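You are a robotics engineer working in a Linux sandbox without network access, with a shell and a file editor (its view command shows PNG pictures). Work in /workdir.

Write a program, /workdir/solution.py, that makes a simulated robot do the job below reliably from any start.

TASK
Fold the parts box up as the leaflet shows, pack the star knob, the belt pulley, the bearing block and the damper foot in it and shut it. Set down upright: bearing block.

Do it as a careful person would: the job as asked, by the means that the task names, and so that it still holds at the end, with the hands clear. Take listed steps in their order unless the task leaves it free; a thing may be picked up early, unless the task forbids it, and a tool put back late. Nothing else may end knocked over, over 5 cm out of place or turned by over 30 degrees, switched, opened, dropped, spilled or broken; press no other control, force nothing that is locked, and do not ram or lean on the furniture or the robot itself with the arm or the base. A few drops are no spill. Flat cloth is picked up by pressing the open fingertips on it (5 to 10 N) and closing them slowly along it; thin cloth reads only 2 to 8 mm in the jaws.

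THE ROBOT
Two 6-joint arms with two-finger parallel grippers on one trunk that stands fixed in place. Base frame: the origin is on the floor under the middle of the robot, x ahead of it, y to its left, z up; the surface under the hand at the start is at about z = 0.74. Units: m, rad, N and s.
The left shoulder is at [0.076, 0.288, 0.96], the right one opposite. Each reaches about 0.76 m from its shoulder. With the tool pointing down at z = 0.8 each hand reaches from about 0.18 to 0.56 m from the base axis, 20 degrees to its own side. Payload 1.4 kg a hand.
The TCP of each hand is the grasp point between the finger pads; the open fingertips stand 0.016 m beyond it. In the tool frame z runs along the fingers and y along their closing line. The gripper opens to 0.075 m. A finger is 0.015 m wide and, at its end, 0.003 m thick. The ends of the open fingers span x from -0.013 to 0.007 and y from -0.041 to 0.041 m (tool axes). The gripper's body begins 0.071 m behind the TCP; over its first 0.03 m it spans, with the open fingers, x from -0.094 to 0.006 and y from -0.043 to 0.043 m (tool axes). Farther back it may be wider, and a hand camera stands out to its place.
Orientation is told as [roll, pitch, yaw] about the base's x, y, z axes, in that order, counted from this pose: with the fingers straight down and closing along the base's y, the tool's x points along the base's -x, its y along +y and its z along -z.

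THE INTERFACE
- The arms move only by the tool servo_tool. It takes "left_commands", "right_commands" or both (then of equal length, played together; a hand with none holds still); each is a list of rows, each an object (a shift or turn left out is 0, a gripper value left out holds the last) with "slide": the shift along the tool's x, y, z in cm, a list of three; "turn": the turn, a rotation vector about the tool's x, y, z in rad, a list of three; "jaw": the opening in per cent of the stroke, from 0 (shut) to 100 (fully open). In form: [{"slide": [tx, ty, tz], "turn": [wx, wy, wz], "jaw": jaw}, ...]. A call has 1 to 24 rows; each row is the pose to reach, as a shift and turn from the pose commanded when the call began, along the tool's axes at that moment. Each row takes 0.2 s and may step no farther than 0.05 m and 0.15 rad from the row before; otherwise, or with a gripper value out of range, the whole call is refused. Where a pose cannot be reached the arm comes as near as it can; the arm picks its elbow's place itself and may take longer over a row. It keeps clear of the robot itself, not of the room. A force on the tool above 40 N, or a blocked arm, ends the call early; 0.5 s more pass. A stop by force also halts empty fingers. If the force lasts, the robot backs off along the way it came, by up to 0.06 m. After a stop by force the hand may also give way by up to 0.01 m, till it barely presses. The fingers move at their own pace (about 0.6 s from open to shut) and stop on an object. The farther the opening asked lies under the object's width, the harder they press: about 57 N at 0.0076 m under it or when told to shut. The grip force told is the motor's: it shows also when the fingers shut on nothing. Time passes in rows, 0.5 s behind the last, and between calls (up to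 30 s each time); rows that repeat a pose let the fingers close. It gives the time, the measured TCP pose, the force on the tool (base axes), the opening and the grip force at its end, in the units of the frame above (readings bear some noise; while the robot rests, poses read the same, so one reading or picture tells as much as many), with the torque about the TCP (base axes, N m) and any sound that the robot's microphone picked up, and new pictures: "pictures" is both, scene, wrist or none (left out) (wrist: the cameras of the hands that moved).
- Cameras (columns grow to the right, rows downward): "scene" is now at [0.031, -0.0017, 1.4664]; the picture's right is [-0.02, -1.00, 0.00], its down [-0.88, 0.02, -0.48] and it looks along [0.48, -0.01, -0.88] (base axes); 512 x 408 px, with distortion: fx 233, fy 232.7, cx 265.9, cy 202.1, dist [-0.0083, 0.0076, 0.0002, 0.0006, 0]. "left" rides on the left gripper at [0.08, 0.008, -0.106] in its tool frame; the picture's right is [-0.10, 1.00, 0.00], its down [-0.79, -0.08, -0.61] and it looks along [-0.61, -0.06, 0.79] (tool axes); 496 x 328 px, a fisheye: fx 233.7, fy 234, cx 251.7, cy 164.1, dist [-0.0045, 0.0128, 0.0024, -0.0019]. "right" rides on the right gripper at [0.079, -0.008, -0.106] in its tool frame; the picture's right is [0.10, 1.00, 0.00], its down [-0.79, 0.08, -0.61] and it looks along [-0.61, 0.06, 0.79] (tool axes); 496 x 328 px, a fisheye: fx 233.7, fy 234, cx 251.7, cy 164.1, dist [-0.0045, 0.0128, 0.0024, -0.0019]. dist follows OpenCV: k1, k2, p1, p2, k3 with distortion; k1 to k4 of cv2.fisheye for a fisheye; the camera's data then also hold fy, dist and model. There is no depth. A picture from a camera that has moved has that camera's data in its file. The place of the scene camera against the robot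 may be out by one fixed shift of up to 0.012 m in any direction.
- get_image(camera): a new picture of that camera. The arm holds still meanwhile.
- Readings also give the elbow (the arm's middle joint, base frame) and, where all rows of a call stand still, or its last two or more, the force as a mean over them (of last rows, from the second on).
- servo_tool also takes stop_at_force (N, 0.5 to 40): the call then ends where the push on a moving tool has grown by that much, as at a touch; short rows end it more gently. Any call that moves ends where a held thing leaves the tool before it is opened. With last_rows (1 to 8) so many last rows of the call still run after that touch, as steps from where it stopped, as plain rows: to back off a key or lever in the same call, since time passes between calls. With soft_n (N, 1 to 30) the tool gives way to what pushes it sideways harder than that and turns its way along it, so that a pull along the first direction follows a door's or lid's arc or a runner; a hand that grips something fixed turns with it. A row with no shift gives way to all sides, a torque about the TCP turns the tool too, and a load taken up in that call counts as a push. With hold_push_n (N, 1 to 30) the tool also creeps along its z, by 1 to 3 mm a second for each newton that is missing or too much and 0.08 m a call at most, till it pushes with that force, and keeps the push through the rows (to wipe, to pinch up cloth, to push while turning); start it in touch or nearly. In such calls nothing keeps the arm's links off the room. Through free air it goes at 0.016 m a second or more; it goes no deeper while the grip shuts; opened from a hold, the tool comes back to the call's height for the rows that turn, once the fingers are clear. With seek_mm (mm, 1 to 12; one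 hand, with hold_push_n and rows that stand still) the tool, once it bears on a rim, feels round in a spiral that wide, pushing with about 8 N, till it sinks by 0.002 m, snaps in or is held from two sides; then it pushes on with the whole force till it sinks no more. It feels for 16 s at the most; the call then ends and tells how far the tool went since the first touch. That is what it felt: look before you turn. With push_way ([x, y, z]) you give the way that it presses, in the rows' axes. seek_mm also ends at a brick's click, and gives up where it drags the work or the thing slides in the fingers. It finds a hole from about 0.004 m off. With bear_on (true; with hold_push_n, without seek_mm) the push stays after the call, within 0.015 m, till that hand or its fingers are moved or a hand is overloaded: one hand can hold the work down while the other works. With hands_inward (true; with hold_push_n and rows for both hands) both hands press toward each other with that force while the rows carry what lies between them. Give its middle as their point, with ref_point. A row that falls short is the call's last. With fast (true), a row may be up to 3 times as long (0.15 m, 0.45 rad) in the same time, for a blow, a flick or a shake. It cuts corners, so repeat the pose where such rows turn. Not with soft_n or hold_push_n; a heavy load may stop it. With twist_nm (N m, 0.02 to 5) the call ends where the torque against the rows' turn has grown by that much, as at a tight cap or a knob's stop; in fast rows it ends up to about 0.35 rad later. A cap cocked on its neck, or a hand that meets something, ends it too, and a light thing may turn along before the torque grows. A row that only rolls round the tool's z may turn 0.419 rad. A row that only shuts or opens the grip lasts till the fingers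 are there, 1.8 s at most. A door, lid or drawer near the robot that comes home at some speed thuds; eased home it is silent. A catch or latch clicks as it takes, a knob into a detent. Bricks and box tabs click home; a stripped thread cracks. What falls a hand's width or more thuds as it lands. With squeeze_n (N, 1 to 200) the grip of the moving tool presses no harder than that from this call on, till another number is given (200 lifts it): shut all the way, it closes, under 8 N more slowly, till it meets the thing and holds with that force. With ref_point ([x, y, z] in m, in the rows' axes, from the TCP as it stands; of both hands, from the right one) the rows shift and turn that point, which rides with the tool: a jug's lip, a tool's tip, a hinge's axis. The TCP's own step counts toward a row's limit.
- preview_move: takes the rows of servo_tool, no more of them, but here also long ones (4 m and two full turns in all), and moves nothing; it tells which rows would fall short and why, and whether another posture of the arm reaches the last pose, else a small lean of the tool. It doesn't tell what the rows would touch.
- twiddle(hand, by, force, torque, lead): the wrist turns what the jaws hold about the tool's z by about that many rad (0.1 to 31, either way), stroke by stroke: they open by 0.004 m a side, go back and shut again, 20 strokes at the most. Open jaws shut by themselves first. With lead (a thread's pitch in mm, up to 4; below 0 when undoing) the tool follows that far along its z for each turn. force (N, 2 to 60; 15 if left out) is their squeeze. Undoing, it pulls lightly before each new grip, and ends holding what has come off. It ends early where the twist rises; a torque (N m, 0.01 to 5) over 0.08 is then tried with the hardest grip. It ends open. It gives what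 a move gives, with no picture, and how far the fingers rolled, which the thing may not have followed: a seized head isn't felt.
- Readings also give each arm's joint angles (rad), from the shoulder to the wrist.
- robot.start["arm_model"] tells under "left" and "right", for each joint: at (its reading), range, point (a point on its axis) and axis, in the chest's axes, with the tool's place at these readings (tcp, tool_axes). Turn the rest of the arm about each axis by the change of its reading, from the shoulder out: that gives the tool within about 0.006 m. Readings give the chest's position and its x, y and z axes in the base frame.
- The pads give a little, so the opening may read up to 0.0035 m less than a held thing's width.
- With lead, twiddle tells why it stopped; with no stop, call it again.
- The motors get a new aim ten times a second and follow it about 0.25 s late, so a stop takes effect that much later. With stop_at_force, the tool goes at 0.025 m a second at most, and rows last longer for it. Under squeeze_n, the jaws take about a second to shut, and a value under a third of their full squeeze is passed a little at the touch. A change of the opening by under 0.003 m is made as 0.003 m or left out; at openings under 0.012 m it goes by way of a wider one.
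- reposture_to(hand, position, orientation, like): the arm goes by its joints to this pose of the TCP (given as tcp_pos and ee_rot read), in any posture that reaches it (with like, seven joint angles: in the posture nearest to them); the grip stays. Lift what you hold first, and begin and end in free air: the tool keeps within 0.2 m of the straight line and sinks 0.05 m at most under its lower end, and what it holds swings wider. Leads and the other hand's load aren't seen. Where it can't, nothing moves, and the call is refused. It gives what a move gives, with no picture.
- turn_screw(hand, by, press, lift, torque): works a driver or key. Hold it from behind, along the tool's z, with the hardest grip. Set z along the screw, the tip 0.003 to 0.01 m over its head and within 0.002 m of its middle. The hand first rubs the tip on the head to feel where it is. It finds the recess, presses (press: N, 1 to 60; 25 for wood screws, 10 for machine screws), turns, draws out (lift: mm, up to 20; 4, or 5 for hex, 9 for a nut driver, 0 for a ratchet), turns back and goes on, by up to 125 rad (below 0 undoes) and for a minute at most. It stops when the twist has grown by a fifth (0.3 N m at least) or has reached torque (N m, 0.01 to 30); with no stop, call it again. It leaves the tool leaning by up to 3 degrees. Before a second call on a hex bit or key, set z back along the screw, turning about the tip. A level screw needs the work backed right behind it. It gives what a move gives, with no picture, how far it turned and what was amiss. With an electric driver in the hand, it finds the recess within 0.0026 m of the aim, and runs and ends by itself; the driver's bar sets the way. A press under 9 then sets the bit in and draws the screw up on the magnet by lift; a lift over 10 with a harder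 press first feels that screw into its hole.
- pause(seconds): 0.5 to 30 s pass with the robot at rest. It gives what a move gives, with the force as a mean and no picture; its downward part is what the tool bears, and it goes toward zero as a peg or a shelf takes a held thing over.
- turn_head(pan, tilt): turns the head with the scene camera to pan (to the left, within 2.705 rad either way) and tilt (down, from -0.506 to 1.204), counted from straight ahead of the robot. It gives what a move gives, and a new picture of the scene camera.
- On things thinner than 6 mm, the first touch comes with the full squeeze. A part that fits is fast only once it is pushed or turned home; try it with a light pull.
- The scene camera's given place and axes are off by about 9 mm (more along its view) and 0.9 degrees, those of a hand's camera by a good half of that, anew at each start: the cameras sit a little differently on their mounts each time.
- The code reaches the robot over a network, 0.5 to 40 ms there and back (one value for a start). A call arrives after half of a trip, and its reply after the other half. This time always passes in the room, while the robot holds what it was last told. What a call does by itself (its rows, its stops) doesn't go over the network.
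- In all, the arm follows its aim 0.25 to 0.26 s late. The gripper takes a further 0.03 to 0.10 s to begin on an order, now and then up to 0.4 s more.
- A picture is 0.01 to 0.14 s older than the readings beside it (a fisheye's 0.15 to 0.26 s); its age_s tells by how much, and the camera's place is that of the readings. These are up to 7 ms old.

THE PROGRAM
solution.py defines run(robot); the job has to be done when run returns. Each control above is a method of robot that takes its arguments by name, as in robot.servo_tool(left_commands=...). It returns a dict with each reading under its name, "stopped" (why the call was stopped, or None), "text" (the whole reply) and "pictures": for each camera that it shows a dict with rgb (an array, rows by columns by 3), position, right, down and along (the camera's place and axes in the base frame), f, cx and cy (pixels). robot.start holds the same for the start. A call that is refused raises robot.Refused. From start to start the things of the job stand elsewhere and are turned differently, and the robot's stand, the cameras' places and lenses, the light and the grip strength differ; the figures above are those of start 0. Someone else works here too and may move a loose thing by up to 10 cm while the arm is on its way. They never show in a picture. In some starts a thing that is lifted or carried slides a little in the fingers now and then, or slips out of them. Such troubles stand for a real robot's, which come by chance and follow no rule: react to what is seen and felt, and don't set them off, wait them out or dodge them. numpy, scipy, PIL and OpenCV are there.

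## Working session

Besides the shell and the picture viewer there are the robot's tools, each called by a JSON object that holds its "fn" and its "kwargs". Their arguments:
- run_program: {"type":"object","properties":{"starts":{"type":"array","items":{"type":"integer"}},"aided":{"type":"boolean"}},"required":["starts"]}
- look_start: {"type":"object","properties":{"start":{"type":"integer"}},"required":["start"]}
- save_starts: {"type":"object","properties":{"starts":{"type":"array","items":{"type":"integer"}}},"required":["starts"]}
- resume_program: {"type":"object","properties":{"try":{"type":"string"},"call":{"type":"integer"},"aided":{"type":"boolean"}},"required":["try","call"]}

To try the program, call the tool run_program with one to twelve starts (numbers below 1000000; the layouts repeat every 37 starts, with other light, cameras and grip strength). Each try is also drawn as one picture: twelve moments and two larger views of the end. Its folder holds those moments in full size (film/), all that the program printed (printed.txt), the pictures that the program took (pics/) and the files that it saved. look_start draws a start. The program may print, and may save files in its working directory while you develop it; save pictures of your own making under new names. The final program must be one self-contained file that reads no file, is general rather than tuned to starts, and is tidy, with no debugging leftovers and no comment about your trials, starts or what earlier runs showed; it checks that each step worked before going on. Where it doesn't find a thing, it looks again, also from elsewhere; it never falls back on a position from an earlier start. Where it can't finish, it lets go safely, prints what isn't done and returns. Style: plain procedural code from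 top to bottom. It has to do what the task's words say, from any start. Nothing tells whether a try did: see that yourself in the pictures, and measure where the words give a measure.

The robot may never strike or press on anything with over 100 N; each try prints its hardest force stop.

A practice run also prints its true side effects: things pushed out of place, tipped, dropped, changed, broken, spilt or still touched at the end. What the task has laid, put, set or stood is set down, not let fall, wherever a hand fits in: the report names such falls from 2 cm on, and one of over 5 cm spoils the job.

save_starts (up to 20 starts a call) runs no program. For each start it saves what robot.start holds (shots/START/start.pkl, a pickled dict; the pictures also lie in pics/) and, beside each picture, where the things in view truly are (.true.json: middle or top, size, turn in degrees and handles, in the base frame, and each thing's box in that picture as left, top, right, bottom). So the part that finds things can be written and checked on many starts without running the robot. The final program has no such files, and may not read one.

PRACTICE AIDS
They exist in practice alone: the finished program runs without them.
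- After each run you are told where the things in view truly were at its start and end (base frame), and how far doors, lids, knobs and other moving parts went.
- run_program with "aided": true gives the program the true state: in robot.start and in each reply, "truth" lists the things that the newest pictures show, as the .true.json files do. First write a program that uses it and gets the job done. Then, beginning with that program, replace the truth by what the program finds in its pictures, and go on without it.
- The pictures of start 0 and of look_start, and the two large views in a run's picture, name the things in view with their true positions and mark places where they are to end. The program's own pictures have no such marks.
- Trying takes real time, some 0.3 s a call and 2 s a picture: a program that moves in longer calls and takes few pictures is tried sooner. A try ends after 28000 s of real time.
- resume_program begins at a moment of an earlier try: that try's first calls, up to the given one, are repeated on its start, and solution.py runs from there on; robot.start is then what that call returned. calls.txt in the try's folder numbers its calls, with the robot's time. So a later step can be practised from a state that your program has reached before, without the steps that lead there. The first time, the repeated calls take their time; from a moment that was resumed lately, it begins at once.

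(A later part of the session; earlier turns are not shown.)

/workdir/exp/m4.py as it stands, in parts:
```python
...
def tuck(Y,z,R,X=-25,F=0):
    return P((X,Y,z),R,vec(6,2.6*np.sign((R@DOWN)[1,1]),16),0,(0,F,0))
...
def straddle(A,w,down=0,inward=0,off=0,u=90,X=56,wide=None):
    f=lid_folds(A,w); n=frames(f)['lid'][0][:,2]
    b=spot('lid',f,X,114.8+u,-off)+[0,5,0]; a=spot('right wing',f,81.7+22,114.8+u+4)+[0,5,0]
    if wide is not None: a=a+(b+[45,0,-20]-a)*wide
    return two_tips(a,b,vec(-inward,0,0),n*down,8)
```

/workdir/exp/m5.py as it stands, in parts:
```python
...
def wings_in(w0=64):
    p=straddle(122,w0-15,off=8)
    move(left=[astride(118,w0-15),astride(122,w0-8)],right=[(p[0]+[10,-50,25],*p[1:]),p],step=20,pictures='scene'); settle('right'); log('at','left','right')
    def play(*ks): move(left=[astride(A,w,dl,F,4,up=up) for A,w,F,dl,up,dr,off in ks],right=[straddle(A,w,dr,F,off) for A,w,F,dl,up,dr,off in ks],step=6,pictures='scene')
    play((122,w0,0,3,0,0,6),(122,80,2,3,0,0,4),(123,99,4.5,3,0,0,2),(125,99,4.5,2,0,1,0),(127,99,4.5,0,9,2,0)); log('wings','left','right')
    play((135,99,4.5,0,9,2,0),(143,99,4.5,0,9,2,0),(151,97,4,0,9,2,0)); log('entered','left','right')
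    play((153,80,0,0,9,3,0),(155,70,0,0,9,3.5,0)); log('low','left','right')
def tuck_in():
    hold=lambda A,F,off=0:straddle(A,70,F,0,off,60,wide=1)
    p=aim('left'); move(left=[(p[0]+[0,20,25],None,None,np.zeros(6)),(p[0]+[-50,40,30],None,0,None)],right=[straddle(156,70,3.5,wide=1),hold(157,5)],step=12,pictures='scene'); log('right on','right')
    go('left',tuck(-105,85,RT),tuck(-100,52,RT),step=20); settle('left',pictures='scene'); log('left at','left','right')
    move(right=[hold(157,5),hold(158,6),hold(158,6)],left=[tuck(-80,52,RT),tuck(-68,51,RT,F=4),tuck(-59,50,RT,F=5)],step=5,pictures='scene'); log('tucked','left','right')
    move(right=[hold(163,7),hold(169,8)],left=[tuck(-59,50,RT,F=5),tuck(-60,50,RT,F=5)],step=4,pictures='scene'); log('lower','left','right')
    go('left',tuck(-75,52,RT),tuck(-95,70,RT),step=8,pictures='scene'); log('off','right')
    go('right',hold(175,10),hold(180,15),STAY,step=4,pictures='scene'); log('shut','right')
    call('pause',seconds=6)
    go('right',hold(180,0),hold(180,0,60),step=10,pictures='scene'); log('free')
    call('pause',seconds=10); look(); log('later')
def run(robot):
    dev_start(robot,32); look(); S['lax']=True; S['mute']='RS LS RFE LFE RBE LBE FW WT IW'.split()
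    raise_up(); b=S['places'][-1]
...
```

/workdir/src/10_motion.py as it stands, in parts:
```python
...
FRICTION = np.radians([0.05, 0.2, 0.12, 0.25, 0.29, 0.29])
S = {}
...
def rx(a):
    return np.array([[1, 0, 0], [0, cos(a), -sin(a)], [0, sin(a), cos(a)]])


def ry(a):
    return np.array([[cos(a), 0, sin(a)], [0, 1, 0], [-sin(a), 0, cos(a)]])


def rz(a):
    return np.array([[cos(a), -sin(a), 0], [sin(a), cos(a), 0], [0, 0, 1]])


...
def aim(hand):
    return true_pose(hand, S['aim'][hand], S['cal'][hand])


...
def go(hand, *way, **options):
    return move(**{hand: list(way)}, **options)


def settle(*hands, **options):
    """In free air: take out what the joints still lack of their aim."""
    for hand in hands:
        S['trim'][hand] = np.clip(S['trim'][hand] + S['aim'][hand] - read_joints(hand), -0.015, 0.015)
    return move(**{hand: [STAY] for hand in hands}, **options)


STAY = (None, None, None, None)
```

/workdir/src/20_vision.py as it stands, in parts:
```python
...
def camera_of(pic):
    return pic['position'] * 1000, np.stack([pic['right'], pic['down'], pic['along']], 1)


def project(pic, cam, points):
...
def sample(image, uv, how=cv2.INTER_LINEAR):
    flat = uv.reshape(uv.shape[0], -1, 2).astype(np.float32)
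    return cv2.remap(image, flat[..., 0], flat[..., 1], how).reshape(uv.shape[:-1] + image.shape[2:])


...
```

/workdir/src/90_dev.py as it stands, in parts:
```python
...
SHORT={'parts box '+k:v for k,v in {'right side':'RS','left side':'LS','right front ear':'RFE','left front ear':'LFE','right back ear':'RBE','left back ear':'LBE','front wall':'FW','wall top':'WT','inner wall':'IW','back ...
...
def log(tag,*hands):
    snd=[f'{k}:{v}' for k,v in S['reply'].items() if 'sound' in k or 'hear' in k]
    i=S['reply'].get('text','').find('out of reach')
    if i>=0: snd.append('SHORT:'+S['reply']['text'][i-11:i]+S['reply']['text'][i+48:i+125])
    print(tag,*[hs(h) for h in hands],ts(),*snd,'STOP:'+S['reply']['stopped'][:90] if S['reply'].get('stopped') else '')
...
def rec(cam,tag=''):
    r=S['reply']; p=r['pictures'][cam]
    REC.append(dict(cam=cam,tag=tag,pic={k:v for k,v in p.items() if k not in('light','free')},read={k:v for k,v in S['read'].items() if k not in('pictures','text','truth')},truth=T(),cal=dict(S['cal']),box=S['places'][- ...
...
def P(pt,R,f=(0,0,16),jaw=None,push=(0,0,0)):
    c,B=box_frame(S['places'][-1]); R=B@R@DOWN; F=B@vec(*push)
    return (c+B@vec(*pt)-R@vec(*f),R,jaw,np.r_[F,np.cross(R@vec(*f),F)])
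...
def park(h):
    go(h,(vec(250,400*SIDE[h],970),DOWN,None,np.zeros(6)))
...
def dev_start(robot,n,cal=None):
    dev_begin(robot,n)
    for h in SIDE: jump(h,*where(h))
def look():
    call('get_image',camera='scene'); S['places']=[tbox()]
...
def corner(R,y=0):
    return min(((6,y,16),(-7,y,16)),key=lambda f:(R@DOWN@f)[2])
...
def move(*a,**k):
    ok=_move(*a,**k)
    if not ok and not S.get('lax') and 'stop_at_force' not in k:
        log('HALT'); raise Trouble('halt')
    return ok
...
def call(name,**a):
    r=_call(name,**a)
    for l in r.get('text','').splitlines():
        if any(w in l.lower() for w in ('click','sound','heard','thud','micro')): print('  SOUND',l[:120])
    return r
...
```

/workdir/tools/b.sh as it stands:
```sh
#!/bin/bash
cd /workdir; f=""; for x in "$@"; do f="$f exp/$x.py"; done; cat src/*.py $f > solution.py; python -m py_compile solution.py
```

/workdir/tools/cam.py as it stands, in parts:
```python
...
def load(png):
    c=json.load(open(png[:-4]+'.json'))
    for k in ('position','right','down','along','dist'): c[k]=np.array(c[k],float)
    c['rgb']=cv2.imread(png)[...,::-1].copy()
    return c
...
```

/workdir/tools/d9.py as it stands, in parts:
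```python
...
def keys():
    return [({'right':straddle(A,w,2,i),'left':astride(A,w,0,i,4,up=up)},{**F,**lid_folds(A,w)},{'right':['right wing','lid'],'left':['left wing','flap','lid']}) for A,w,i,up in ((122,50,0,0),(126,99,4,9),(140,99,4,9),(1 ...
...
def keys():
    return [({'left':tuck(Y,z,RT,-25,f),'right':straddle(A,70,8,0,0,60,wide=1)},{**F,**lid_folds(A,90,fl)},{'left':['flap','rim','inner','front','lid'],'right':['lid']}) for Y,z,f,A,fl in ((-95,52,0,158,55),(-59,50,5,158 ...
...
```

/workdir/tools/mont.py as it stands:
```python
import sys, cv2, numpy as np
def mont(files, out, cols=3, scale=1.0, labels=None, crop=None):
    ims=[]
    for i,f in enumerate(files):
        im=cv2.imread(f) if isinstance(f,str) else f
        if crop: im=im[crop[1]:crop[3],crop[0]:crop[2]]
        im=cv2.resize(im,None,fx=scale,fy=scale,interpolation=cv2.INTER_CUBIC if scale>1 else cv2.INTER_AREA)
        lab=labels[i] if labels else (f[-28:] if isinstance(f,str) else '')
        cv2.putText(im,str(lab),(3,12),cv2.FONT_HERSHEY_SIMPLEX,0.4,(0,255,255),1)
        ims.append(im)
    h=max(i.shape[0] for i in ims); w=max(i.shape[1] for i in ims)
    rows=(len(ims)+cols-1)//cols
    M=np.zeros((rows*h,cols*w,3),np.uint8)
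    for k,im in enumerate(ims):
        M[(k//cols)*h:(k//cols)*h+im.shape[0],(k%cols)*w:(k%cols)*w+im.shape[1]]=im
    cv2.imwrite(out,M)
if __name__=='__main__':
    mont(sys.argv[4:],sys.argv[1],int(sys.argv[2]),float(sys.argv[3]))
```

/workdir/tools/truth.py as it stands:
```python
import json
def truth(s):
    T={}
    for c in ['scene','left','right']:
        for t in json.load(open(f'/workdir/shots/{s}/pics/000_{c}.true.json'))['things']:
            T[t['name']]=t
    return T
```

{"fn": "resume_program", "kwargs": {"try": "064_start32", "call": 236, "aided": true}}

```text
start 32: the program ran to its end; ended at 517 s after 36 calls; force stops 0; side effects: none; picture: runs/069_start32/film.png
truly, at the start (base frame, m): parts box middle [0.428, 0.115, 0.741], turned -88.0 degrees; star knob middle [0.292, -0.097, 0.756], turned -109.0 degrees; parts box inside top [0.43, 0.115, 0.743], turned -88.0 degrees; belt pulley middle [0.269, -0.165, 0.755], turned -109.0 degrees; bearing block middle [0.385, -0.129, 0.758], turned -19.0 degrees; damper foot middle [0.362, -0.197, 0.756], turned -109.0 degrees; order tray middle [0.328, -0.147, 0.747], turned -109.0 degrees; parts box wall top middle [0.31, 0.111, 0.741], turned to -0.0 degrees (shut 90.0, open 0.0); parts box front wall middle [0.335, 0.112, 0.741], turned to -0.0 degrees (shut 90.0, open 0.0); parts box inner wall middle [0.285, 0.111, 0.741], turned to 0.0 degrees (shut 90.0, open 0.0); parts box right front ear middle [0.336, 0.004, 0.741], turned to -0.0 degrees (shut 90.0, open 0.0); parts box left front ear middle [0.33, 0.22, 0.741], turned to -0.0 degrees (shut 90.0, open 0.0); parts box right side middle [0.431, 0.007, 0.741], turned to 0.0 degrees (shut 90.0, open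 0.0); parts box left side middle [0.425, 0.223, 0.741], turned to 0.0 degrees (shut 90.0, open 0.0); parts box back wall middle [0.521, 0.117, 0.741], turned to -0.0 degrees (shut 90.0, open 0.0); parts box right back ear middle [0.523, 0.009, 0.741], turned to 0.0 degrees (shut 90.0, open 0.0)
truly, at the end (base frame, m): parts box middle [0.392, 0.108, 0.741], turned -98.0 degrees; star knob middle [0.359, 0.072, 0.755], turned -160.0 degrees; parts box inside top [0.394, 0.108, 0.743], turned -98.0 degrees; belt pulley middle [0.368, 0.149, 0.758], turned -158.0 degrees; bearing block middle [0.411, 0.133, 0.757], turned 23.0 degrees; damper foot middle [0.404, 0.065, 0.755], turned -149.0 degrees; parts box lid flap middle [0.317, 0.119, 0.787], turned to 32.0 degrees (shut 90.0, open 0.0); parts box wall top middle [0.324, 0.118, 0.785], turned to 87.9 degrees (shut 90.0, open 0.0); parts box front wall middle [0.321, 0.118, 0.763], turned to 89.3 degrees (shut 90.0, open 0.0); parts box right lid wing middle [0.382, 0.026, 0.774], turned to 87.4 degrees (shut 90.0, open 0.0); parts box inner wall middle [0.328, 0.117, 0.764], turned to 91.1 degrees (shut 90.0, open 0.0); parts box right side middle [0.379, 0.022, 0.763], turned to 89.8 degrees (shut 90.0, open 0.0); parts box left front ear middle [0.333, 0.176, 0.762], turned to 89.6 degrees (shut 90.0, open 0.0); parts box right back ear middle [0.451, 0.036, 0.763], turned to 89.5 degrees (shut 90.0, open 0.0); parts box lid middle [0.398, 0.107, 0.79], turned to 86.5 degrees (shut 90.0, open 0.0); parts box back wall middle [0.463, 0.097, 0.763], turned to 88.9 degrees (shut 90.0, open 0.0)
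truly, parts that move: parts box wall top turns from 90 (shut) to 0 (open) degrees: -0 at the start, -0 to 89.4 on the way, 87.9 at the end; parts box front wall turns from 90 (shut) to 0 (open) degrees: -0 at the start, -0 to 90.5 on the way, 89.3 at the end; parts box inner wall turns from 90 (shut) to 0 (open) degrees: 0 at the start, 0 to 91.5 on the way, 91.1 at the end; parts box right front ear turns from 90 (shut) to 0 (open) degrees: -0 at the start, -0 to -0 on the way, -0 at the end; parts box left front ear turns from 90 (shut) to 0 (open) degrees: -0 at the start, -0 to 89.6 on the way, 89.6 at the end; parts box right side turns from 90 (shut) to 0 (open) degrees: 0 at the start, 0 to 89.9 on the way, 89.8 at the end; parts box left side turns from 90 (shut) to 0 (open) degrees: 0 at the start, 0 to 91.6 on the way, 91.5 at the end; parts box back wall turns from 90 (shut) to 0 (open) degrees: -0 at the start, -0 to 90.6 on the way, 88.9 at the end
held r e[ 0.5 -0.5 -1.2] F[ 3 -1  6] g9 [384 107 -88] BW39 RW66 
6 l e[-1.5  2.1 -1.5] F[-1  4  0] g60 r e[ 0.3 -0.5 -1. ] F[ 2 -1  6] g9 [385 106 -89 z743 t1] LID21 FL64 LW72 RW66 
8 l e[-0.5  2.4  0.2] F[-1  2  0] g60 r e[ 0.3 -0.4 -0.9] F[1 1 5] g9 [385 106 -89] LID19 FL66 LW72 RW66 
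9 l e[-0.3  0.7 -0.9] F[0 0 2] g60 r e[ 0.3 -0.3 -0.9] F[1 0 4] g9 [385 106 -89] LID22 FL73 LW72 RW66 
right off l e[-0.3  0.6 -0.9] F[-1  0  2] g60 [385 106 -89] LID22 FL73 LW72 RW66 
at l e[-1.4 -1.2 -0.9] F[-1  3  2] g60 r e[ 1.3  0.1 -0.9] F[ 4 -4 -1] g48 [386 104 -89] BW91 LID29 FL73 LW72 RW67 
wings l e[-0.  -2.  -0.7] F[-2  0 -1] g59 r e[-4.   0.7  2.3] F[0 4 2] g32 [380 109 -91] BW91 LID33 FL65 LW101 RW111 
entered l e[ 1.5 -0.9 -0.3] F[-1  1 -2] g59 r e[-4.  -0.7  3.7] F[0 1 2] g33 [380 107 -92] LID56 FL65 LW103 RW109 
low l e[-0.1  0.4 -0.1] F[0 2 0] g65 r e[-0.2 -2.3 -1.3] F[-1  0  2] g42 [379 106 -92] LID63 FL65 LW89 RW87 
right on r e[  3.5 -12.   -4.1] F[ 1 -3  3] g49 [380 105 -92] BW90 LID72 FL65 LW89 RW87 
left at l e[ 0.  -0.5 -0.9] F[ 0  2 -1] g0 r e[  3.7 -11.5  -4.2] F[ 0 -3  3] g49 [380 105 -92] BW90 LID72 FL65 RW87 
tucked l e[0.3 7.  3.2] F[ 0 -2 -1] g0 r e[ 3.5 -7.9 -5.4] F[-1  1  3] g49 [392 104 -98] LID75 FL87 LW89 RW87 
lower l e[0.9 7.9 3.2] F[0 0 1] g0 r e[ 2.1 -6.3  1.6] F[ 6  3 18] g49 [392 104 -98] LID75 FL87 LW89 RW87 
off r e[ 2.1 -6.4  1.5] F[ 6  2 15] g49 [392 104 -98] BW90 LID75 FL86 RW87 
shut r e[ 0.7 -8.7 -2.5] F[ 3  1 16] g50 [391 107 -99] BW91 LID87 FL23 RW88 
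free [392 108 -98] BW89 LID86 FL32 RW87 
later [392 108 -98] BW89 LID86 FL32 RW87
```

```bash
cd /workdir
python - <<'EOF'
s=open('/workdir/exp/m5.py').read()
a=s.index('def tuck_in'); b=s.index('def run')
s=s[:a]+'''def tuck_in():
    hold=lambda A,F,off=0,u=42:straddle(A,70,F,0,off,u,X=52,wide=1)
    RT=rx(15)@ry(-40); t=lambda Y,z,F=0:tuck(Y,z,RT,-5,F)
    p=aim('left'); move(left=[(p[0]+[0,20,25],None,None,np.zeros(6)),(p[0]+[-50,40,30],None,0,None)],right=[straddle(154,70,2.5,wide=1),hold(153,3,u=36)],step=12,pictures='scene'); log('right on','right')
    go('left',t(-105,85),t(-100,50),step=20); settle('left'); go('right',hold(158,8),step=5,pictures='scene'); log('left at','left','right')
    go('left',t(-80,49),t(-68,49,4),t(-57,48,6),step=5,pictures='scene'); log('tucked','left','right')
    go('right',hold(164,11),hold(170,12),step=3,pictures='scene'); log('lower','left','right')
    go('left',t(-75,52),t(-95,70),step=8,pictures='scene'); log('off','right')
    go('right',hold(175,14),hold(180,22),STAY,step=4,pictures='scene'); log('shut','right')
    call('pause',seconds=6)
    go('right',hold(180,0),hold(180,0,60),step=10,pictures='scene'); log('free')
    call('pause',seconds=10); look(); log('later')
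'''+s[b:]
s=s.replace("[straddle(A,w,dr,F,off) for","[straddle(A,w-3,dr,F*.85,off) for").replace("play((153,80,0,0,9,3,0),(155,70,0,0,9,3.5,0))","play((153,80,0,0,9,2.5,0),(154,70,0,0,9,2.5,0))")
open('/workdir/exp/m5.py','w').write(s)
EOF
tools/b.sh m4 m5
```

```text
(no output)
```

{"fn": "resume_program", "kwargs": {"try": "064_start32", "call": 236, "aided": true}}

```text
start 32: the program ran to its end; ended at 518 s after 37 calls; force stops 0; side effects: none; picture: runs/070_start32/film.png
truly, at the start (base frame, m): parts box middle [0.428, 0.115, 0.741], turned -88.0 degrees; star knob middle [0.292, -0.097, 0.756], turned -109.0 degrees; parts box inside top [0.43, 0.115, 0.743], turned -88.0 degrees; belt pulley middle [0.269, -0.165, 0.755], turned -109.0 degrees; bearing block middle [0.385, -0.129, 0.758], turned -19.0 degrees; damper foot middle [0.362, -0.197, 0.756], turned -109.0 degrees; order tray middle [0.328, -0.147, 0.747], turned -109.0 degrees; parts box wall top middle [0.31, 0.111, 0.741], turned to -0.0 degrees (shut 90.0, open 0.0); parts box front wall middle [0.335, 0.112, 0.741], turned to -0.0 degrees (shut 90.0, open 0.0); parts box inner wall middle [0.285, 0.111, 0.741], turned to 0.0 degrees (shut 90.0, open 0.0); parts box right front ear middle [0.336, 0.004, 0.741], turned to -0.0 degrees (shut 90.0, open 0.0); parts box left front ear middle [0.33, 0.22, 0.741], turned to -0.0 degrees (shut 90.0, open 0.0); parts box right side middle [0.431, 0.007, 0.741], turned to 0.0 degrees (shut 90.0, open 0.0); parts box left side middle [0.425, 0.223, 0.741], turned to 0.0 degrees (shut 90.0, open 0.0); parts box back wall middle [0.521, 0.117, 0.741], turned to -0.0 degrees (shut 90.0, open 0.0); parts box right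 back ear middle [0.523, 0.009, 0.741], turned to 0.0 degrees (shut 90.0, open 0.0)
truly, at the end (base frame, m): parts box middle [0.388, 0.103, 0.741], turned -97.0 degrees; star knob middle [0.355, 0.066, 0.755], turned -158.0 degrees; parts box inside top [0.39, 0.103, 0.743], turned -97.0 degrees; belt pulley middle [0.362, 0.143, 0.758], turned -157.0 degrees; bearing block middle [0.404, 0.129, 0.757], turned 24.0 degrees; damper foot middle [0.4, 0.06, 0.755], turned -148.0 degrees; parts box wall top middle [0.32, 0.111, 0.785], turned to 87.6 degrees (shut 90.0, open 0.0); parts box front wall middle [0.317, 0.111, 0.763], turned to 89.3 degrees (shut 90.0, open 0.0); parts box inner wall middle [0.324, 0.11, 0.764], turned to 91.4 degrees (shut 90.0, open 0.0); parts box lid flap middle [0.327, 0.11, 0.761], turned to 87.5 degrees (shut 90.0, open 0.0); parts box right lid wing middle [0.382, 0.02, 0.765], turned to 87.5 degrees (shut 90.0, open 0.0); parts box right front ear middle [0.313, 0.052, 0.763], turned to 89.5 degrees (shut 90.0, open 0.0); parts box right back ear middle [0.449, 0.033, 0.763], turned to 89.7 degrees (shut 90.0, open 0.0); parts box left front ear middle [0.327, 0.169, 0.762], turned to 89.6 degrees (shut 90.0, open 0.0); parts box right side middle [0.378, 0.017, 0.763], turned to 89.8 degrees (shut 90.0, open 0.0); parts box lid middle [0.393, 0.102, 0.781], turned to 92.7 degrees (shut 90.0, open 0.0)
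truly, parts that move: parts box wall top turns from 90 (shut) to 0 (open) degrees: -0 at the start, -0 to 89.2 on the way, 87.6 at the end; parts box front wall turns from 90 (shut) to 0 (open) degrees: -0 at the start, -0 to 90.5 on the way, 89.3 at the end; parts box inner wall turns from 90 (shut) to 0 (open) degrees: 0 at the start, 0 to 91.8 on the way, 91.4 at the end; parts box right front ear turns from 90 (shut) to 0 (open) degrees: -0 at the start, -0 to 89.5 on the way, 89.5 at the end; parts box left front ear turns from 90 (shut) to 0 (open) degrees: -0 at the start, -0 to 89.6 on the way, 89.6 at the end; parts box right side turns from 90 (shut) to 0 (open) degrees: 0 at the start, 0 to 89.9 on the way, 89.8 at the end; parts box left side turns from 90 (shut) to 0 (open) degrees: 0 at the start, 0 to 91.6 on the way, 91.6 at the end; parts box back wall turns from 90 (shut) to 0 (open) degrees: -0 at the start, -0 to 90.6 on the way, 90.2 at the end
held r e[-0.1  0.2 -0.2] F[0 2 9] g9 [385 107 -88] BW39 RW66 
6 l e[-1.5  1.7 -2.6] F[-1  4 -1] g60 r e[ 0.   0.3 -0.2] F[ 2 -1  7] g9 [385 106 -89 z743 t1] LID21 FL64 LW72 RW66 
8 l e[-0.3  1.9 -0.9] F[-2  3  1] g60 r e[ 0.   0.3 -0.2] F[2 0 6] g9 [385 106 -89] LID20 FL67 LW72 RW66 
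9 l e[ 0.2  0.6 -1.7] F[ 0 -1  2] g60 r e[ 0.   0.3 -0.1] F[0 0 6] g9 [385 106 -89] LID23 FL73 LW72 RW66 
right off l e[-0.2  0.8 -1.7] F[0 2 3] g60 [385 106 -89] LID23 FL73 LW72 RW66 
at l e[-0.9 -0.7 -1.3] F[-1  1  1] g60 r e[ 0.7  0.3 -0.2] F[-2  2  2] g49 [387 103 -89] BW91 LID30 FL73 LW72 RW68 
wings l e[ 0.2 -2.2 -1.6] F[-2 -1  0] g59 r e[-1.8  0.2  0.8] F[-1  3  0] g34 [384 108 -91] BW91 LID36 FL65 LW101 RW99 
entered l e[ 1.3 -0.6 -0.6] F[-4  3 -2] g59 r e[-1.9 -0.9  2.6] F[2 0 2] g34 [384 107 -92] LID58 FL65 LW104 RW98 
low l e[0.2 1.9 0. ] F[0 0 0] g65 r e[-2.2 -1.8  1.5] F[ 1 -1  2] g41 [383 106 -92] LID62 FL65 LW89 RW87 
right on r e[ 0.6 -9.2 -0.7] F[ 2 -2  2] g50 [387 107 -91] BW89 LID70 FL64 LW89 RW87 
left at l e[-0.  -0.7 -0.9] F[ 0 -1 -1] g0 r e[  2.5 -10.2  -4.2] F[-3  4  2] g50 [384 104 -92] BW91 LID74 FL64 RW87 
tucked l e[0.1 7.3 3.4] F[-2 -4  1] g0 r e[ 1.6 -7.7 -3.4] F[-2  4  3] g50 [388 106 -95] BW90 LID74 FL105 RW87 
lower l e[-1.   5.1  2. ] F[ 0 -4 -1] g0 r e[ 2.4 -7.  -5.7] F[1 2 8] g51 [390 106 -96] BW89 LID85 FL93 RW87 
off r e[ 4.5 -9.5 -8.6] F[1 0 6] g51 [389 104 -96] BW90 LID88 FL92 RW88 
shut r e[  7.  -11.2  -8.4] F[ 3  1 19] g51 [388 102 -97] BW90 LID92 FL88 RW88 
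free [388 103 -97] BW90 LID93 FL88 RW88 
later [388 103 -97] BW90 LID93 FL88 RW88
```

View /workdir/runs/070_start32/film.png

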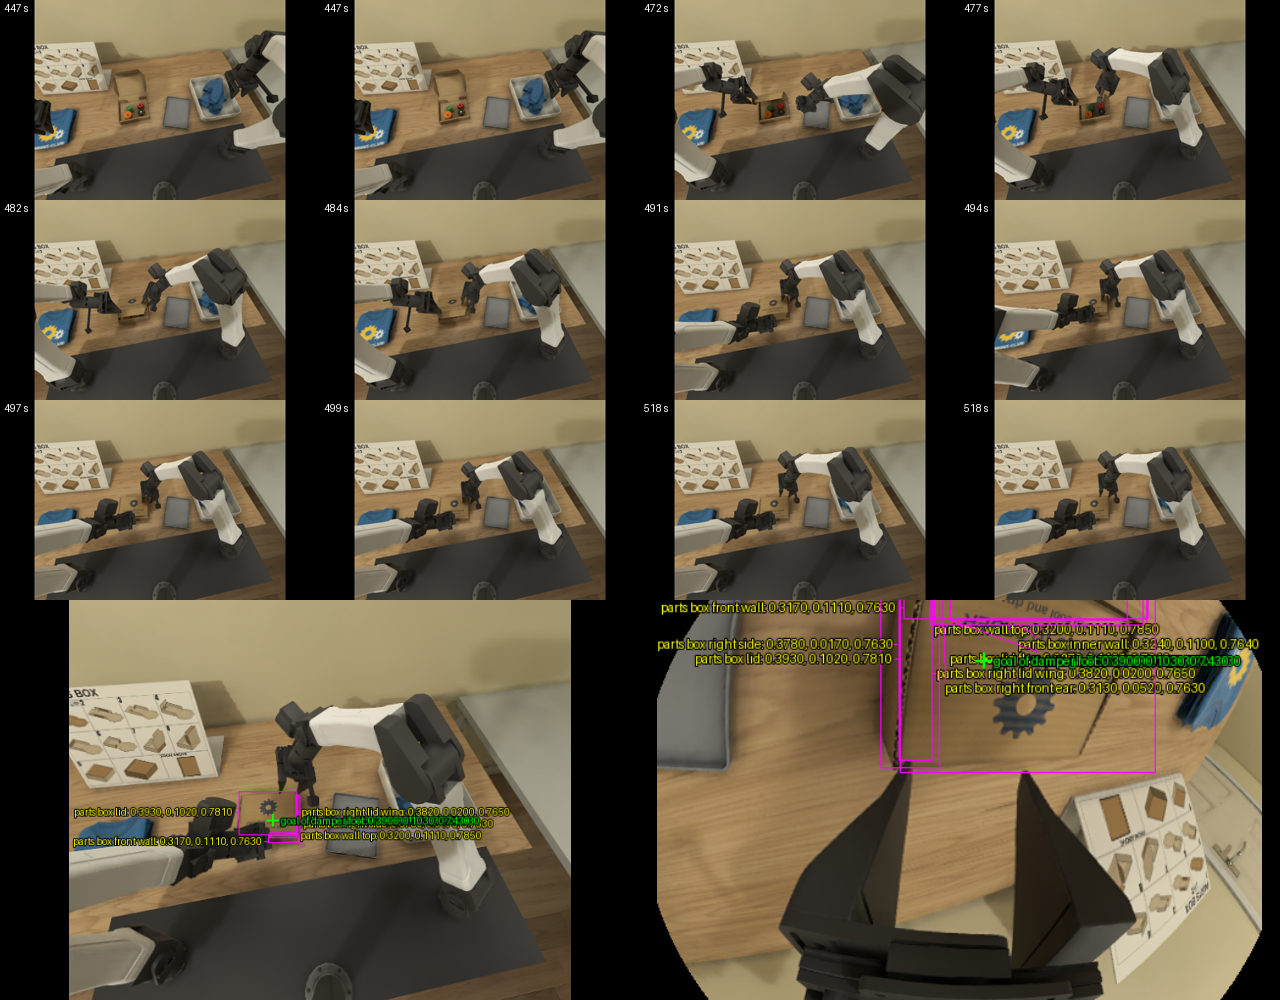

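```bash
cd /workdir
cat tools/lib.py tools/lay2.py | head -70; cat exp/e3.py; cat tools/t4.py
```

```text
import glob as _g, sys, pickle, time
sys.path.insert(0,'/workdir/tools')
for _f in sorted(_g.glob('/workdir/src/*.py')): exec(compile(open(_f).read(),_f,'exec'))
from mont import mont
def tb(Tr):
    b=Tr['parts box']; a=np.radians(b['yaw'])
    ys=[(np.arctan2(t['axis'][1],t['axis'][0])-a+np.pi/4)%(np.pi/2)-np.pi/4 for n,t in Tr.items() if SHORT.get(n) in('RS','LS','FW','BW','WT','IW')]
    return vec(b['centre'][0]*1000,b['centre'][1]*1000,np.degrees(a+(np.mean(ys) if ys else 0)))
def draw(pic,cam,folds,k=2,col=(0,255,0),im=None):
    if im is None: im=cv2.resize(pic['rgb'][...,::-1],None,fx=k,fy=k,interpolation=cv2.INTER_CUBIC)
    ids,m,d=visible_marks(folds,cam[0])
    for mm,dd,h in zip(m,d,MARKS[4][ids]):
        a,b=(project(pic,cam,np.array([mm-dd*h*.4,mm+dd*h*.4]))+.5)*k-.5
        cv2.line(im,tuple((a*16).astype(int)),tuple((b*16).astype(int)),col,1,cv2.LINE_AA,4)
    return im
exec(open('/workdir/tools/lib.py').read())
from truth import truth
out=[]
for s in range(37):
    Tr=truth(s); b=tb(Tr); t=Tr.get('order tray')
    if t is None: out.append(f'{s}: no tray'); continue
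    c=np.array([[75,100,0],[-75,100,0],[-75,-100,0],[75,-100,0]])@rz(t['yaw']).T+vec(*t['centre'])*1000
    out.append(f"{s}: box({b[0]:.0f},{b[1]:.0f},{b[2]:.0f}) tray({t['centre'][0]*1000:.0f},{t['centre'][1]*1000:.0f},{t['yaw']:.0f}) ymax{c[:,1].max():.0f}")
for i in range(0,37,3): print(' | '.join(out[i:i+3]))
def run(robot):
    begin(robot)
    c,B=tbox(); rng=np.random.default_rng(1)
    rec('scene');rec('left');rec('right')
    park={'left':(vec(.25,.40,.97),DOWN),'right':(vec(.25,-.40,.97),DOWN)}
    jump('right',*park['right']);jump('left',*park['left'])
    for pan,tilt in ((.25,1.1),(0,1.0),(.5,1.2)):
        call('turn_head',pan=pan,tilt=tilt); rec('scene')
    for h in SIDE:
        n=0
        while n<22:
            R=rz(rng.uniform(-70,70)-SIDE[h]*20)@rx(rng.uniform(-30,30))@ry(rng.uniform(-35,10))@DOWN
            tgt=c+B@vec(rng.uniform(-.1,.1),rng.uniform(-.1,.15),0)
            look=R@vec(-.35,0,.93); hgt=rng.uniform(.045,.12)
            p=tgt-look*hgt/-look[2]
            if joints_for(h,p,R)[1]<.1 or (p+R@vec(.1,0,-.11))[0]<.21 or p[0]<.26 or p[0]>.52 or look[2]>-.6: continue
            jaw=[100,40,100,0][n%4]
            a=S['aim'][h][0]
            go(h,(vec(*a[:2],max(a[2],.82)),None,None),(vec(*p[:2],max(p[2],.82)),R,jaw),(p,R,jaw),(p,R,jaw),(p,R,jaw),step=.045,pictures='wrist'); rec(h); n+=1
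        a=S['aim'][h][0]
        go(h,(vec(*a[:2],.9),None,100),(*park[h],None))
    dump()
from lib import *
class Rb: pass
for run in sys.argv[1:]:
    R=pickle.load(open(run+'/rec.pkl','rb')); rb=Rb(); rb.start=R[0]['read']; begin(rb)
    tr=tb(R[0]['truth']); S['places']=[tr.copy()]
    V=[]
    for r in R:
        if r['cam']=='scene': continue
        S['read']=r['read']; v=view_of(r['cam'],r['pic']); V.append(v)
        if v['gap']>70: note_fingertips(v)
    calibrate(); t0=time.time(); cnt={'left':0,'right':0}
    for v in V:
        h=v['hand']; cam=expected_camera(v,S['cal'][h],S['places'][-1])
        if cnt[h]<3: v['fit']=fit_view(v['pic'],shift_search(prepare(v['pic']),cam,{},40),{},10,(20,4))
        else: v['fit']=fit_view(v['pic'],cam,{},6,(5,1))
        f=v['fit']; v['ok']=f['count']>25 and f['share']>.55
        if v['ok']: keep_view(v); cnt[h]+=1; calibrate() if cnt[h]<8 else None
    calibrate()
    print(run,time.time()-t0,'box err',S['places'][0]-tr,[(v['fit']['count'],round(v['fit']['share']*100)) for v in V])
    for h in SIDE:
        E=[]
        for v in S['views']:
            if v['hand']==h: E.append(np.linalg.solve(v['weight'],view_misses(v,S['cal'][h],S['places'][0])))
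        print(h,len(S['tips'][h]),len(E),S['cal'][h],np.sqrt(np.mean(np.square(E),0))*[1,1,1,10,10,10],'tips',np.median([(project(v['pic'],mounted(v['mount'],S['cal'][h]),tip_points(v['gap']))-uv).ravel() for v,uv in S['tips'][h]],0))
    pickle.dump((S['cal'],S['places'][0]-tr),open(f'/workdir/v/cal{run.split("start")[1]}.pkl','wb'))
```

```bash
cd /workdir && ls shots/0 shots/0/pics; python - <<'EOF'
import json,glob,numpy as np
t=json.load(open(glob.glob('shots/0/pics/*scene.true.json')[0]))
print(type(t), [x['name'] for x in t] if isinstance(t,list) else t.keys())
print(t[0] if isinstance(t,list) else '')
EOF
cat tools/layouts.py | head -40; ls v | head -60
```

```text
shots/0:
pics
start.pkl

shots/0/pics:
000_left.json
000_left.png
000_left.true.json
000_right.json
000_right.png
000_right.true.json
000_scene.json
000_scene.png
000_scene.true.json
<class 'dict'> dict_keys(['time_s', 'things'])

exec(open('/workdir/tools/lib.py').read())
from truth import truth
ims=[]
for s in range(37):
    st=pickle.load(open(f'shots/{s}/start.pkl','rb')); pic=st['pictures']['scene']; Tr=truth(s)
    k=3.6; xs=np.arange(800,60,-k); ys=np.arange(620,-380,-k)
    Y,X=np.meshgrid(ys,xs); im=sample(pic['rgb'],project(pic,camera_of(pic),np.stack([X,Y,0*X+740],-1)))[...,::-1].copy()
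    px=lambda p:(np.stack([(620-p[...,1])/k,(800-p[...,0])/k],-1)).astype(np.int32)
    c,B=box_frame(tb(Tr))
    for n,(_,_,_,o) in PANELS.items(): cv2.polylines(im,[px(np.c_[o,np.zeros(len(o))]@B.T+c)],True,(0,0,255),1)
    if 'order tray' in Tr:
        t=Tr['order tray']; cv2.polylines(im,[px(np.array([[75,100,0],[-75,100,0],[-75,-100,0],[75,-100,0]])@rz(t['yaw']).T+vec(*t['centre'])*1000)],True,(0,255,0),1)
    for sy in (1,-1): cv2.circle(im,tuple(px(vec(60,300*sy))),int(520/k),(255,255,0),1)
    cv2.putText(im,str(s),(3,14),0,.5,(0,255,255),2); ims.append(im)
ims+=[ims[0]*0]*5
cv2.imwrite('v/a.png',np.vstack([np.hstack(ims[i*7:i*7+7]) for i in range(6)]))
a.png
b.png
cal12.pkl
cal27.pkl
cal32.pkl
fits.pkl
spheres.pkl
```

```bash
cd /workdir && python tools/lay2.py; python tools/layouts.py; cat tools/truth.py
```

```text
0: box(470,82,-119) tray(392,-176,-101) ymax-83 | 1: box(495,146,1) tray(359,-162,-88) ymax-84 | 2: box(272,135,-121) tray(263,-116,-103) ymax-20
3: box(294,37,-89) tray(380,-188,103) ymax-92 | 4: no tray | 5: no tray
6: no tray | 7: box(404,179,-92) tray(356,-96,-74) ymax4 | 8: box(399,154,-111) tray(369,-87,-101) ymax6
9: no tray | 10: box(412,248,26) tray(441,-14,98) ymax74 | 11: no tray
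12: no tray | 13: box(420,145,-126) tray(388,-152,175) ymax-46 | 14: box(453,130,33) tray(373,-137,-95) ymax-54
15: box(460,160,-116) tray(408,-96,82) ymax-8 | 16: box(382,118,-110) tray(260,-141,65) ymax-31 | 17: box(307,92,-118) tray(354,-201,-98) ymax-113
18: box(400,189,-98) tray(390,-44,-93) ymax36 | 19: box(413,128,-106) tray(460,-149,-79) ymax-56 | 20: no tray
21: no tray | 22: box(263,244,-93) tray(279,-21,-92) ymax57 | 23: box(450,38,-91) tray(476,-202,-82) ymax-114
24: no tray | 25: box(300,133,-104) tray(352,-135,-96) ymax-50 | 26: no tray
27: box(356,91,-85) tray(398,-223,90) ymax-148 | 28: box(473,194,-80) tray(442,-47,-85) ymax36 | 29: box(390,199,-111) tray(333,-41,-99) ymax49
30: no tray | 31: box(378,31,-76) tray(352,-197,-76) ymax-100 | 32: box(428,115,-88) tray(328,-147,-109) ymax-44
33: box(462,176,-115) tray(534,-116,-94) ymax-34 | 34: box(360,185,-105) tray(316,-123,83) ymax-36 | 35: no tray
36: box(451,141,-108) tray(391,-149,-81) ymax-59
import json
def truth(s):
    T={}
    for c in ['scene','left','right']:
        for t in json.load(open(f'/workdir/shots/{s}/pics/000_{c}.true.json'))['things']:
            T[t['name']]=t
    return T
```

View /workdir/v/a.png

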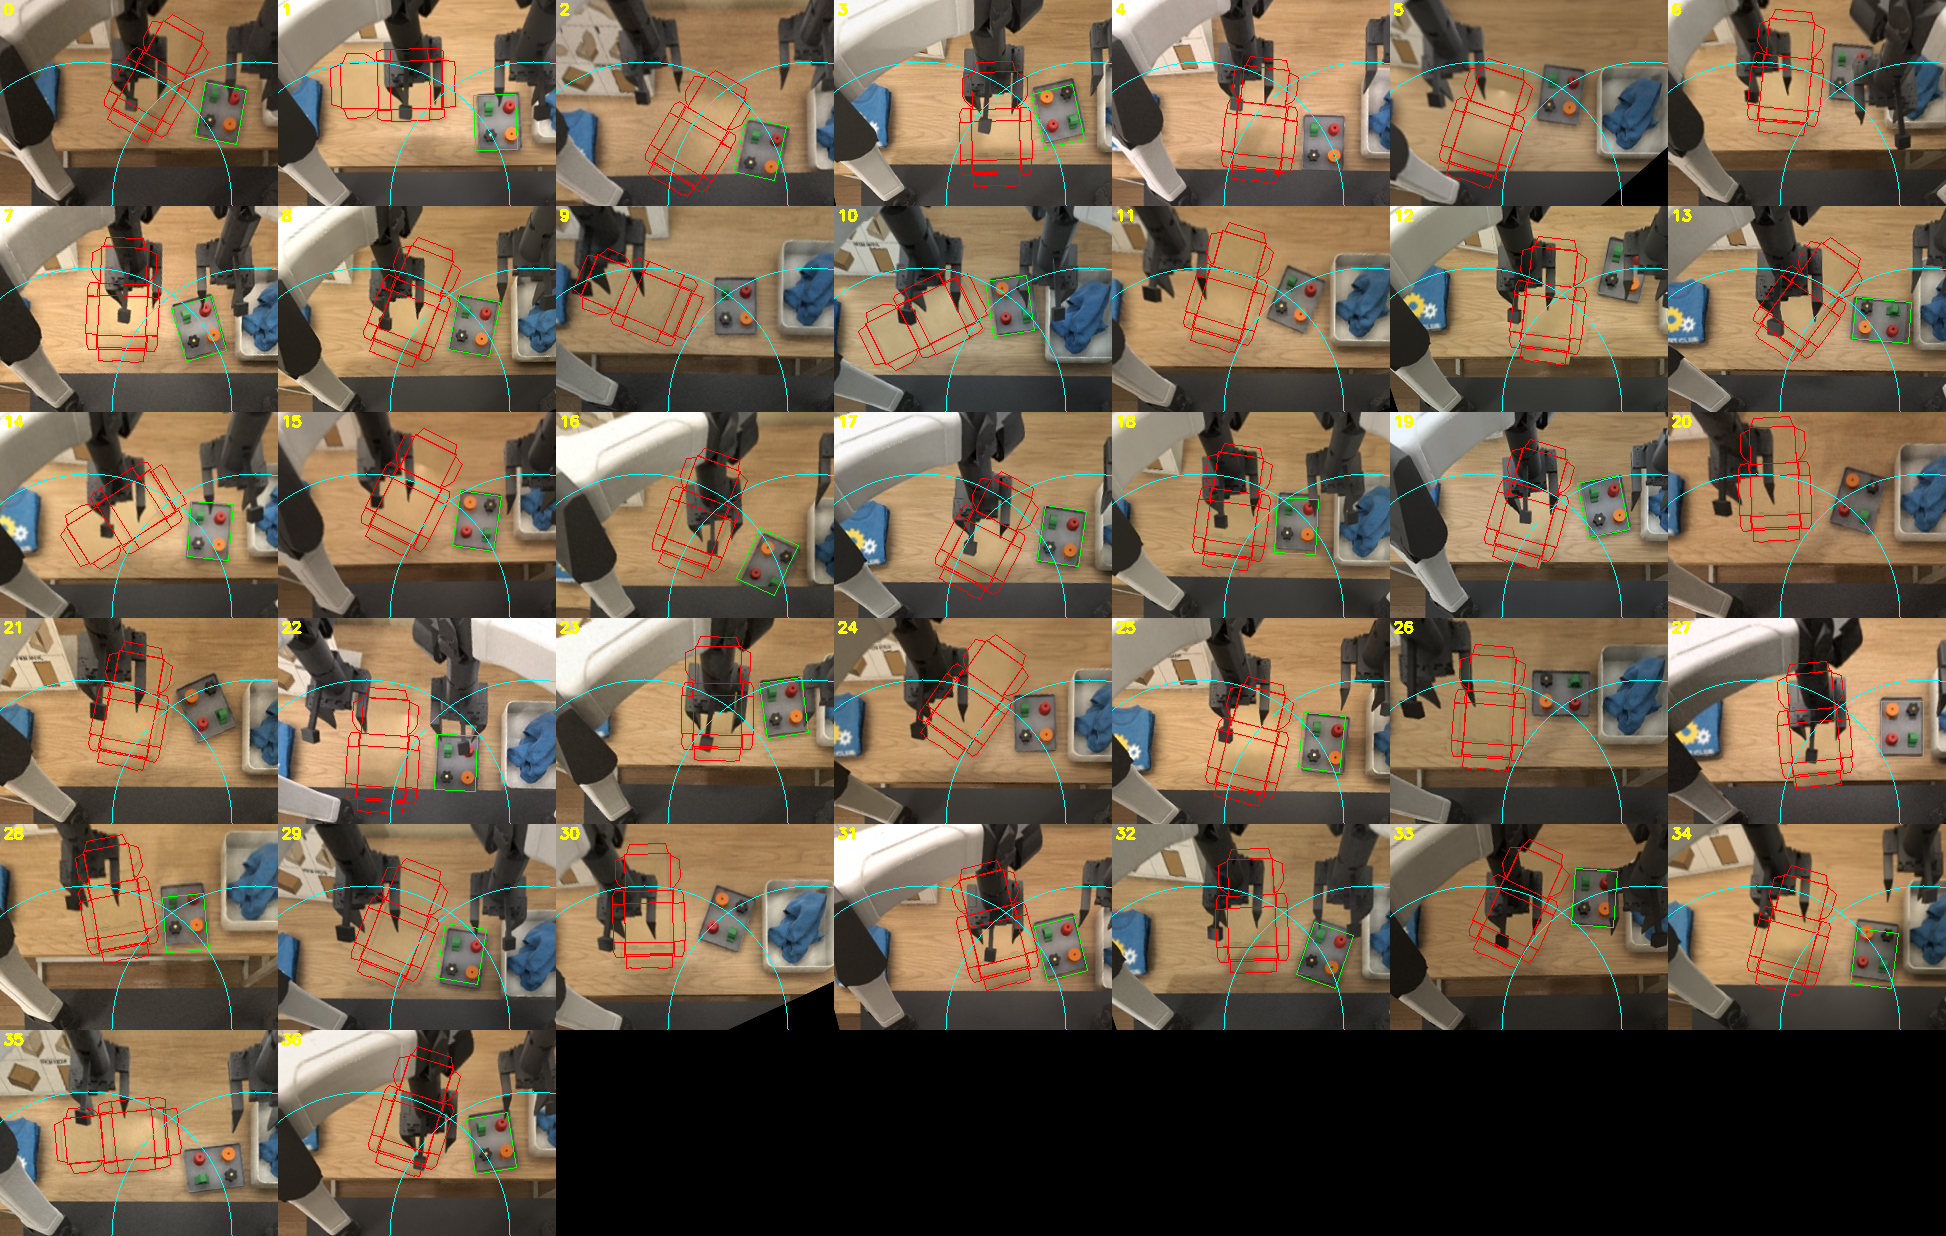

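```bash
cd /workdir && cat > tools/s1.py <<'EOF'
from lib import *
ims=[]
for run in ('27','32','12'):
    R=pickle.load(open(f'/workdir/runs/010_start{run}/rec.pkl','rb')); sc=[r for r in R if r['cam']=='scene']
    pic=sc[1]['pic']; k=1.6; xs=np.arange(800,100,-k); ys=np.arange(520,-380,-k)
    Y,X=np.meshgrid(ys,xs); im=sample(pic['rgb'],project(pic,camera_of(pic),np.stack([X,Y,0*X+740],-1)),cv2.INTER_CUBIC)[...,::-1].copy()
    f=cv2.GaussianBlur(im.astype(np.float32),(0,0),1.5)+1; L=np.log(f)
    ch=np.stack([(L[...,2]-L[...,1]),(L[...,1]-L[...,0]),L.mean(2)],-1); md=np.median(ch[100:300,150:350].reshape(-1,3),0)
    ims.append(np.vstack([im,np.clip(128+(ch-md)*[900,600,300],0,255).astype(np.uint8)]))
cv2.imwrite('/workdir/v/a.png',np.hstack(ims))
EOF
cd tools && python s1.py
```

```text
(no output)
```

View /workdir/v/a.png

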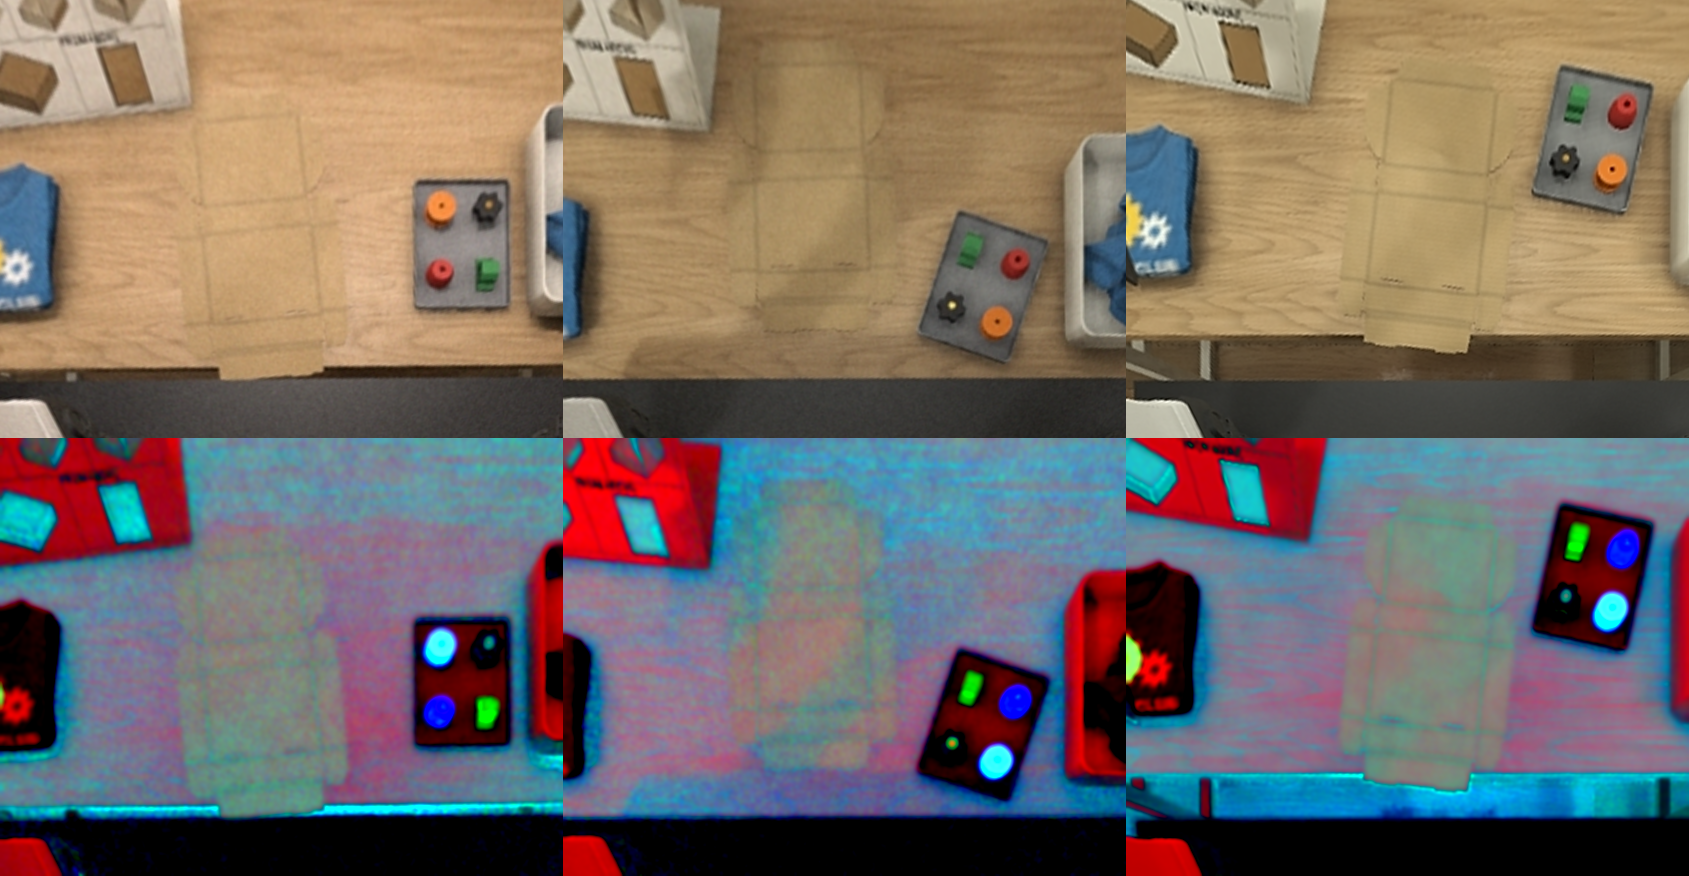

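```bash
cd /workdir && cat > exp/p1.py <<'EOF'
def run(robot):
    dev_start(robot,32); S['lax']=True; S['mute']=list(SHORT.values())
    park('right'); h='left'
    for tag,R,N,g in (('upright',rz(90),10,75),('lean20',rx(20)@rz(90),10,75),('upright25',rz(90),25,75)):
        look(); b=S['places'][-1].copy()
        at=lambda z,f=0,x=0:P((0,20,z),R,corner(R),g,(x,0,-f))
        go(h,at(80),at(8)); go(h,at(3),at(3,N),STAY,step=8); log(tag,h)
        S['places']=[b+[0,40,0]]; go(h,at(3,N,-N*.2),STAY,step=8,pictures='wrist'); log('shift',h)
        S['places']=[b+[0,40,20]]; go(h,at(3,N),STAY,step=8,pictures='wrist'); log('turn',h)
        S['places']=[b]; go(h,at(3,N,N*.2),STAY,step=8,pictures='wrist'); log('back',h)
        go(h,at(3),at(80))
EOF
tools/b.sh p1
```

```text
(no output)
```

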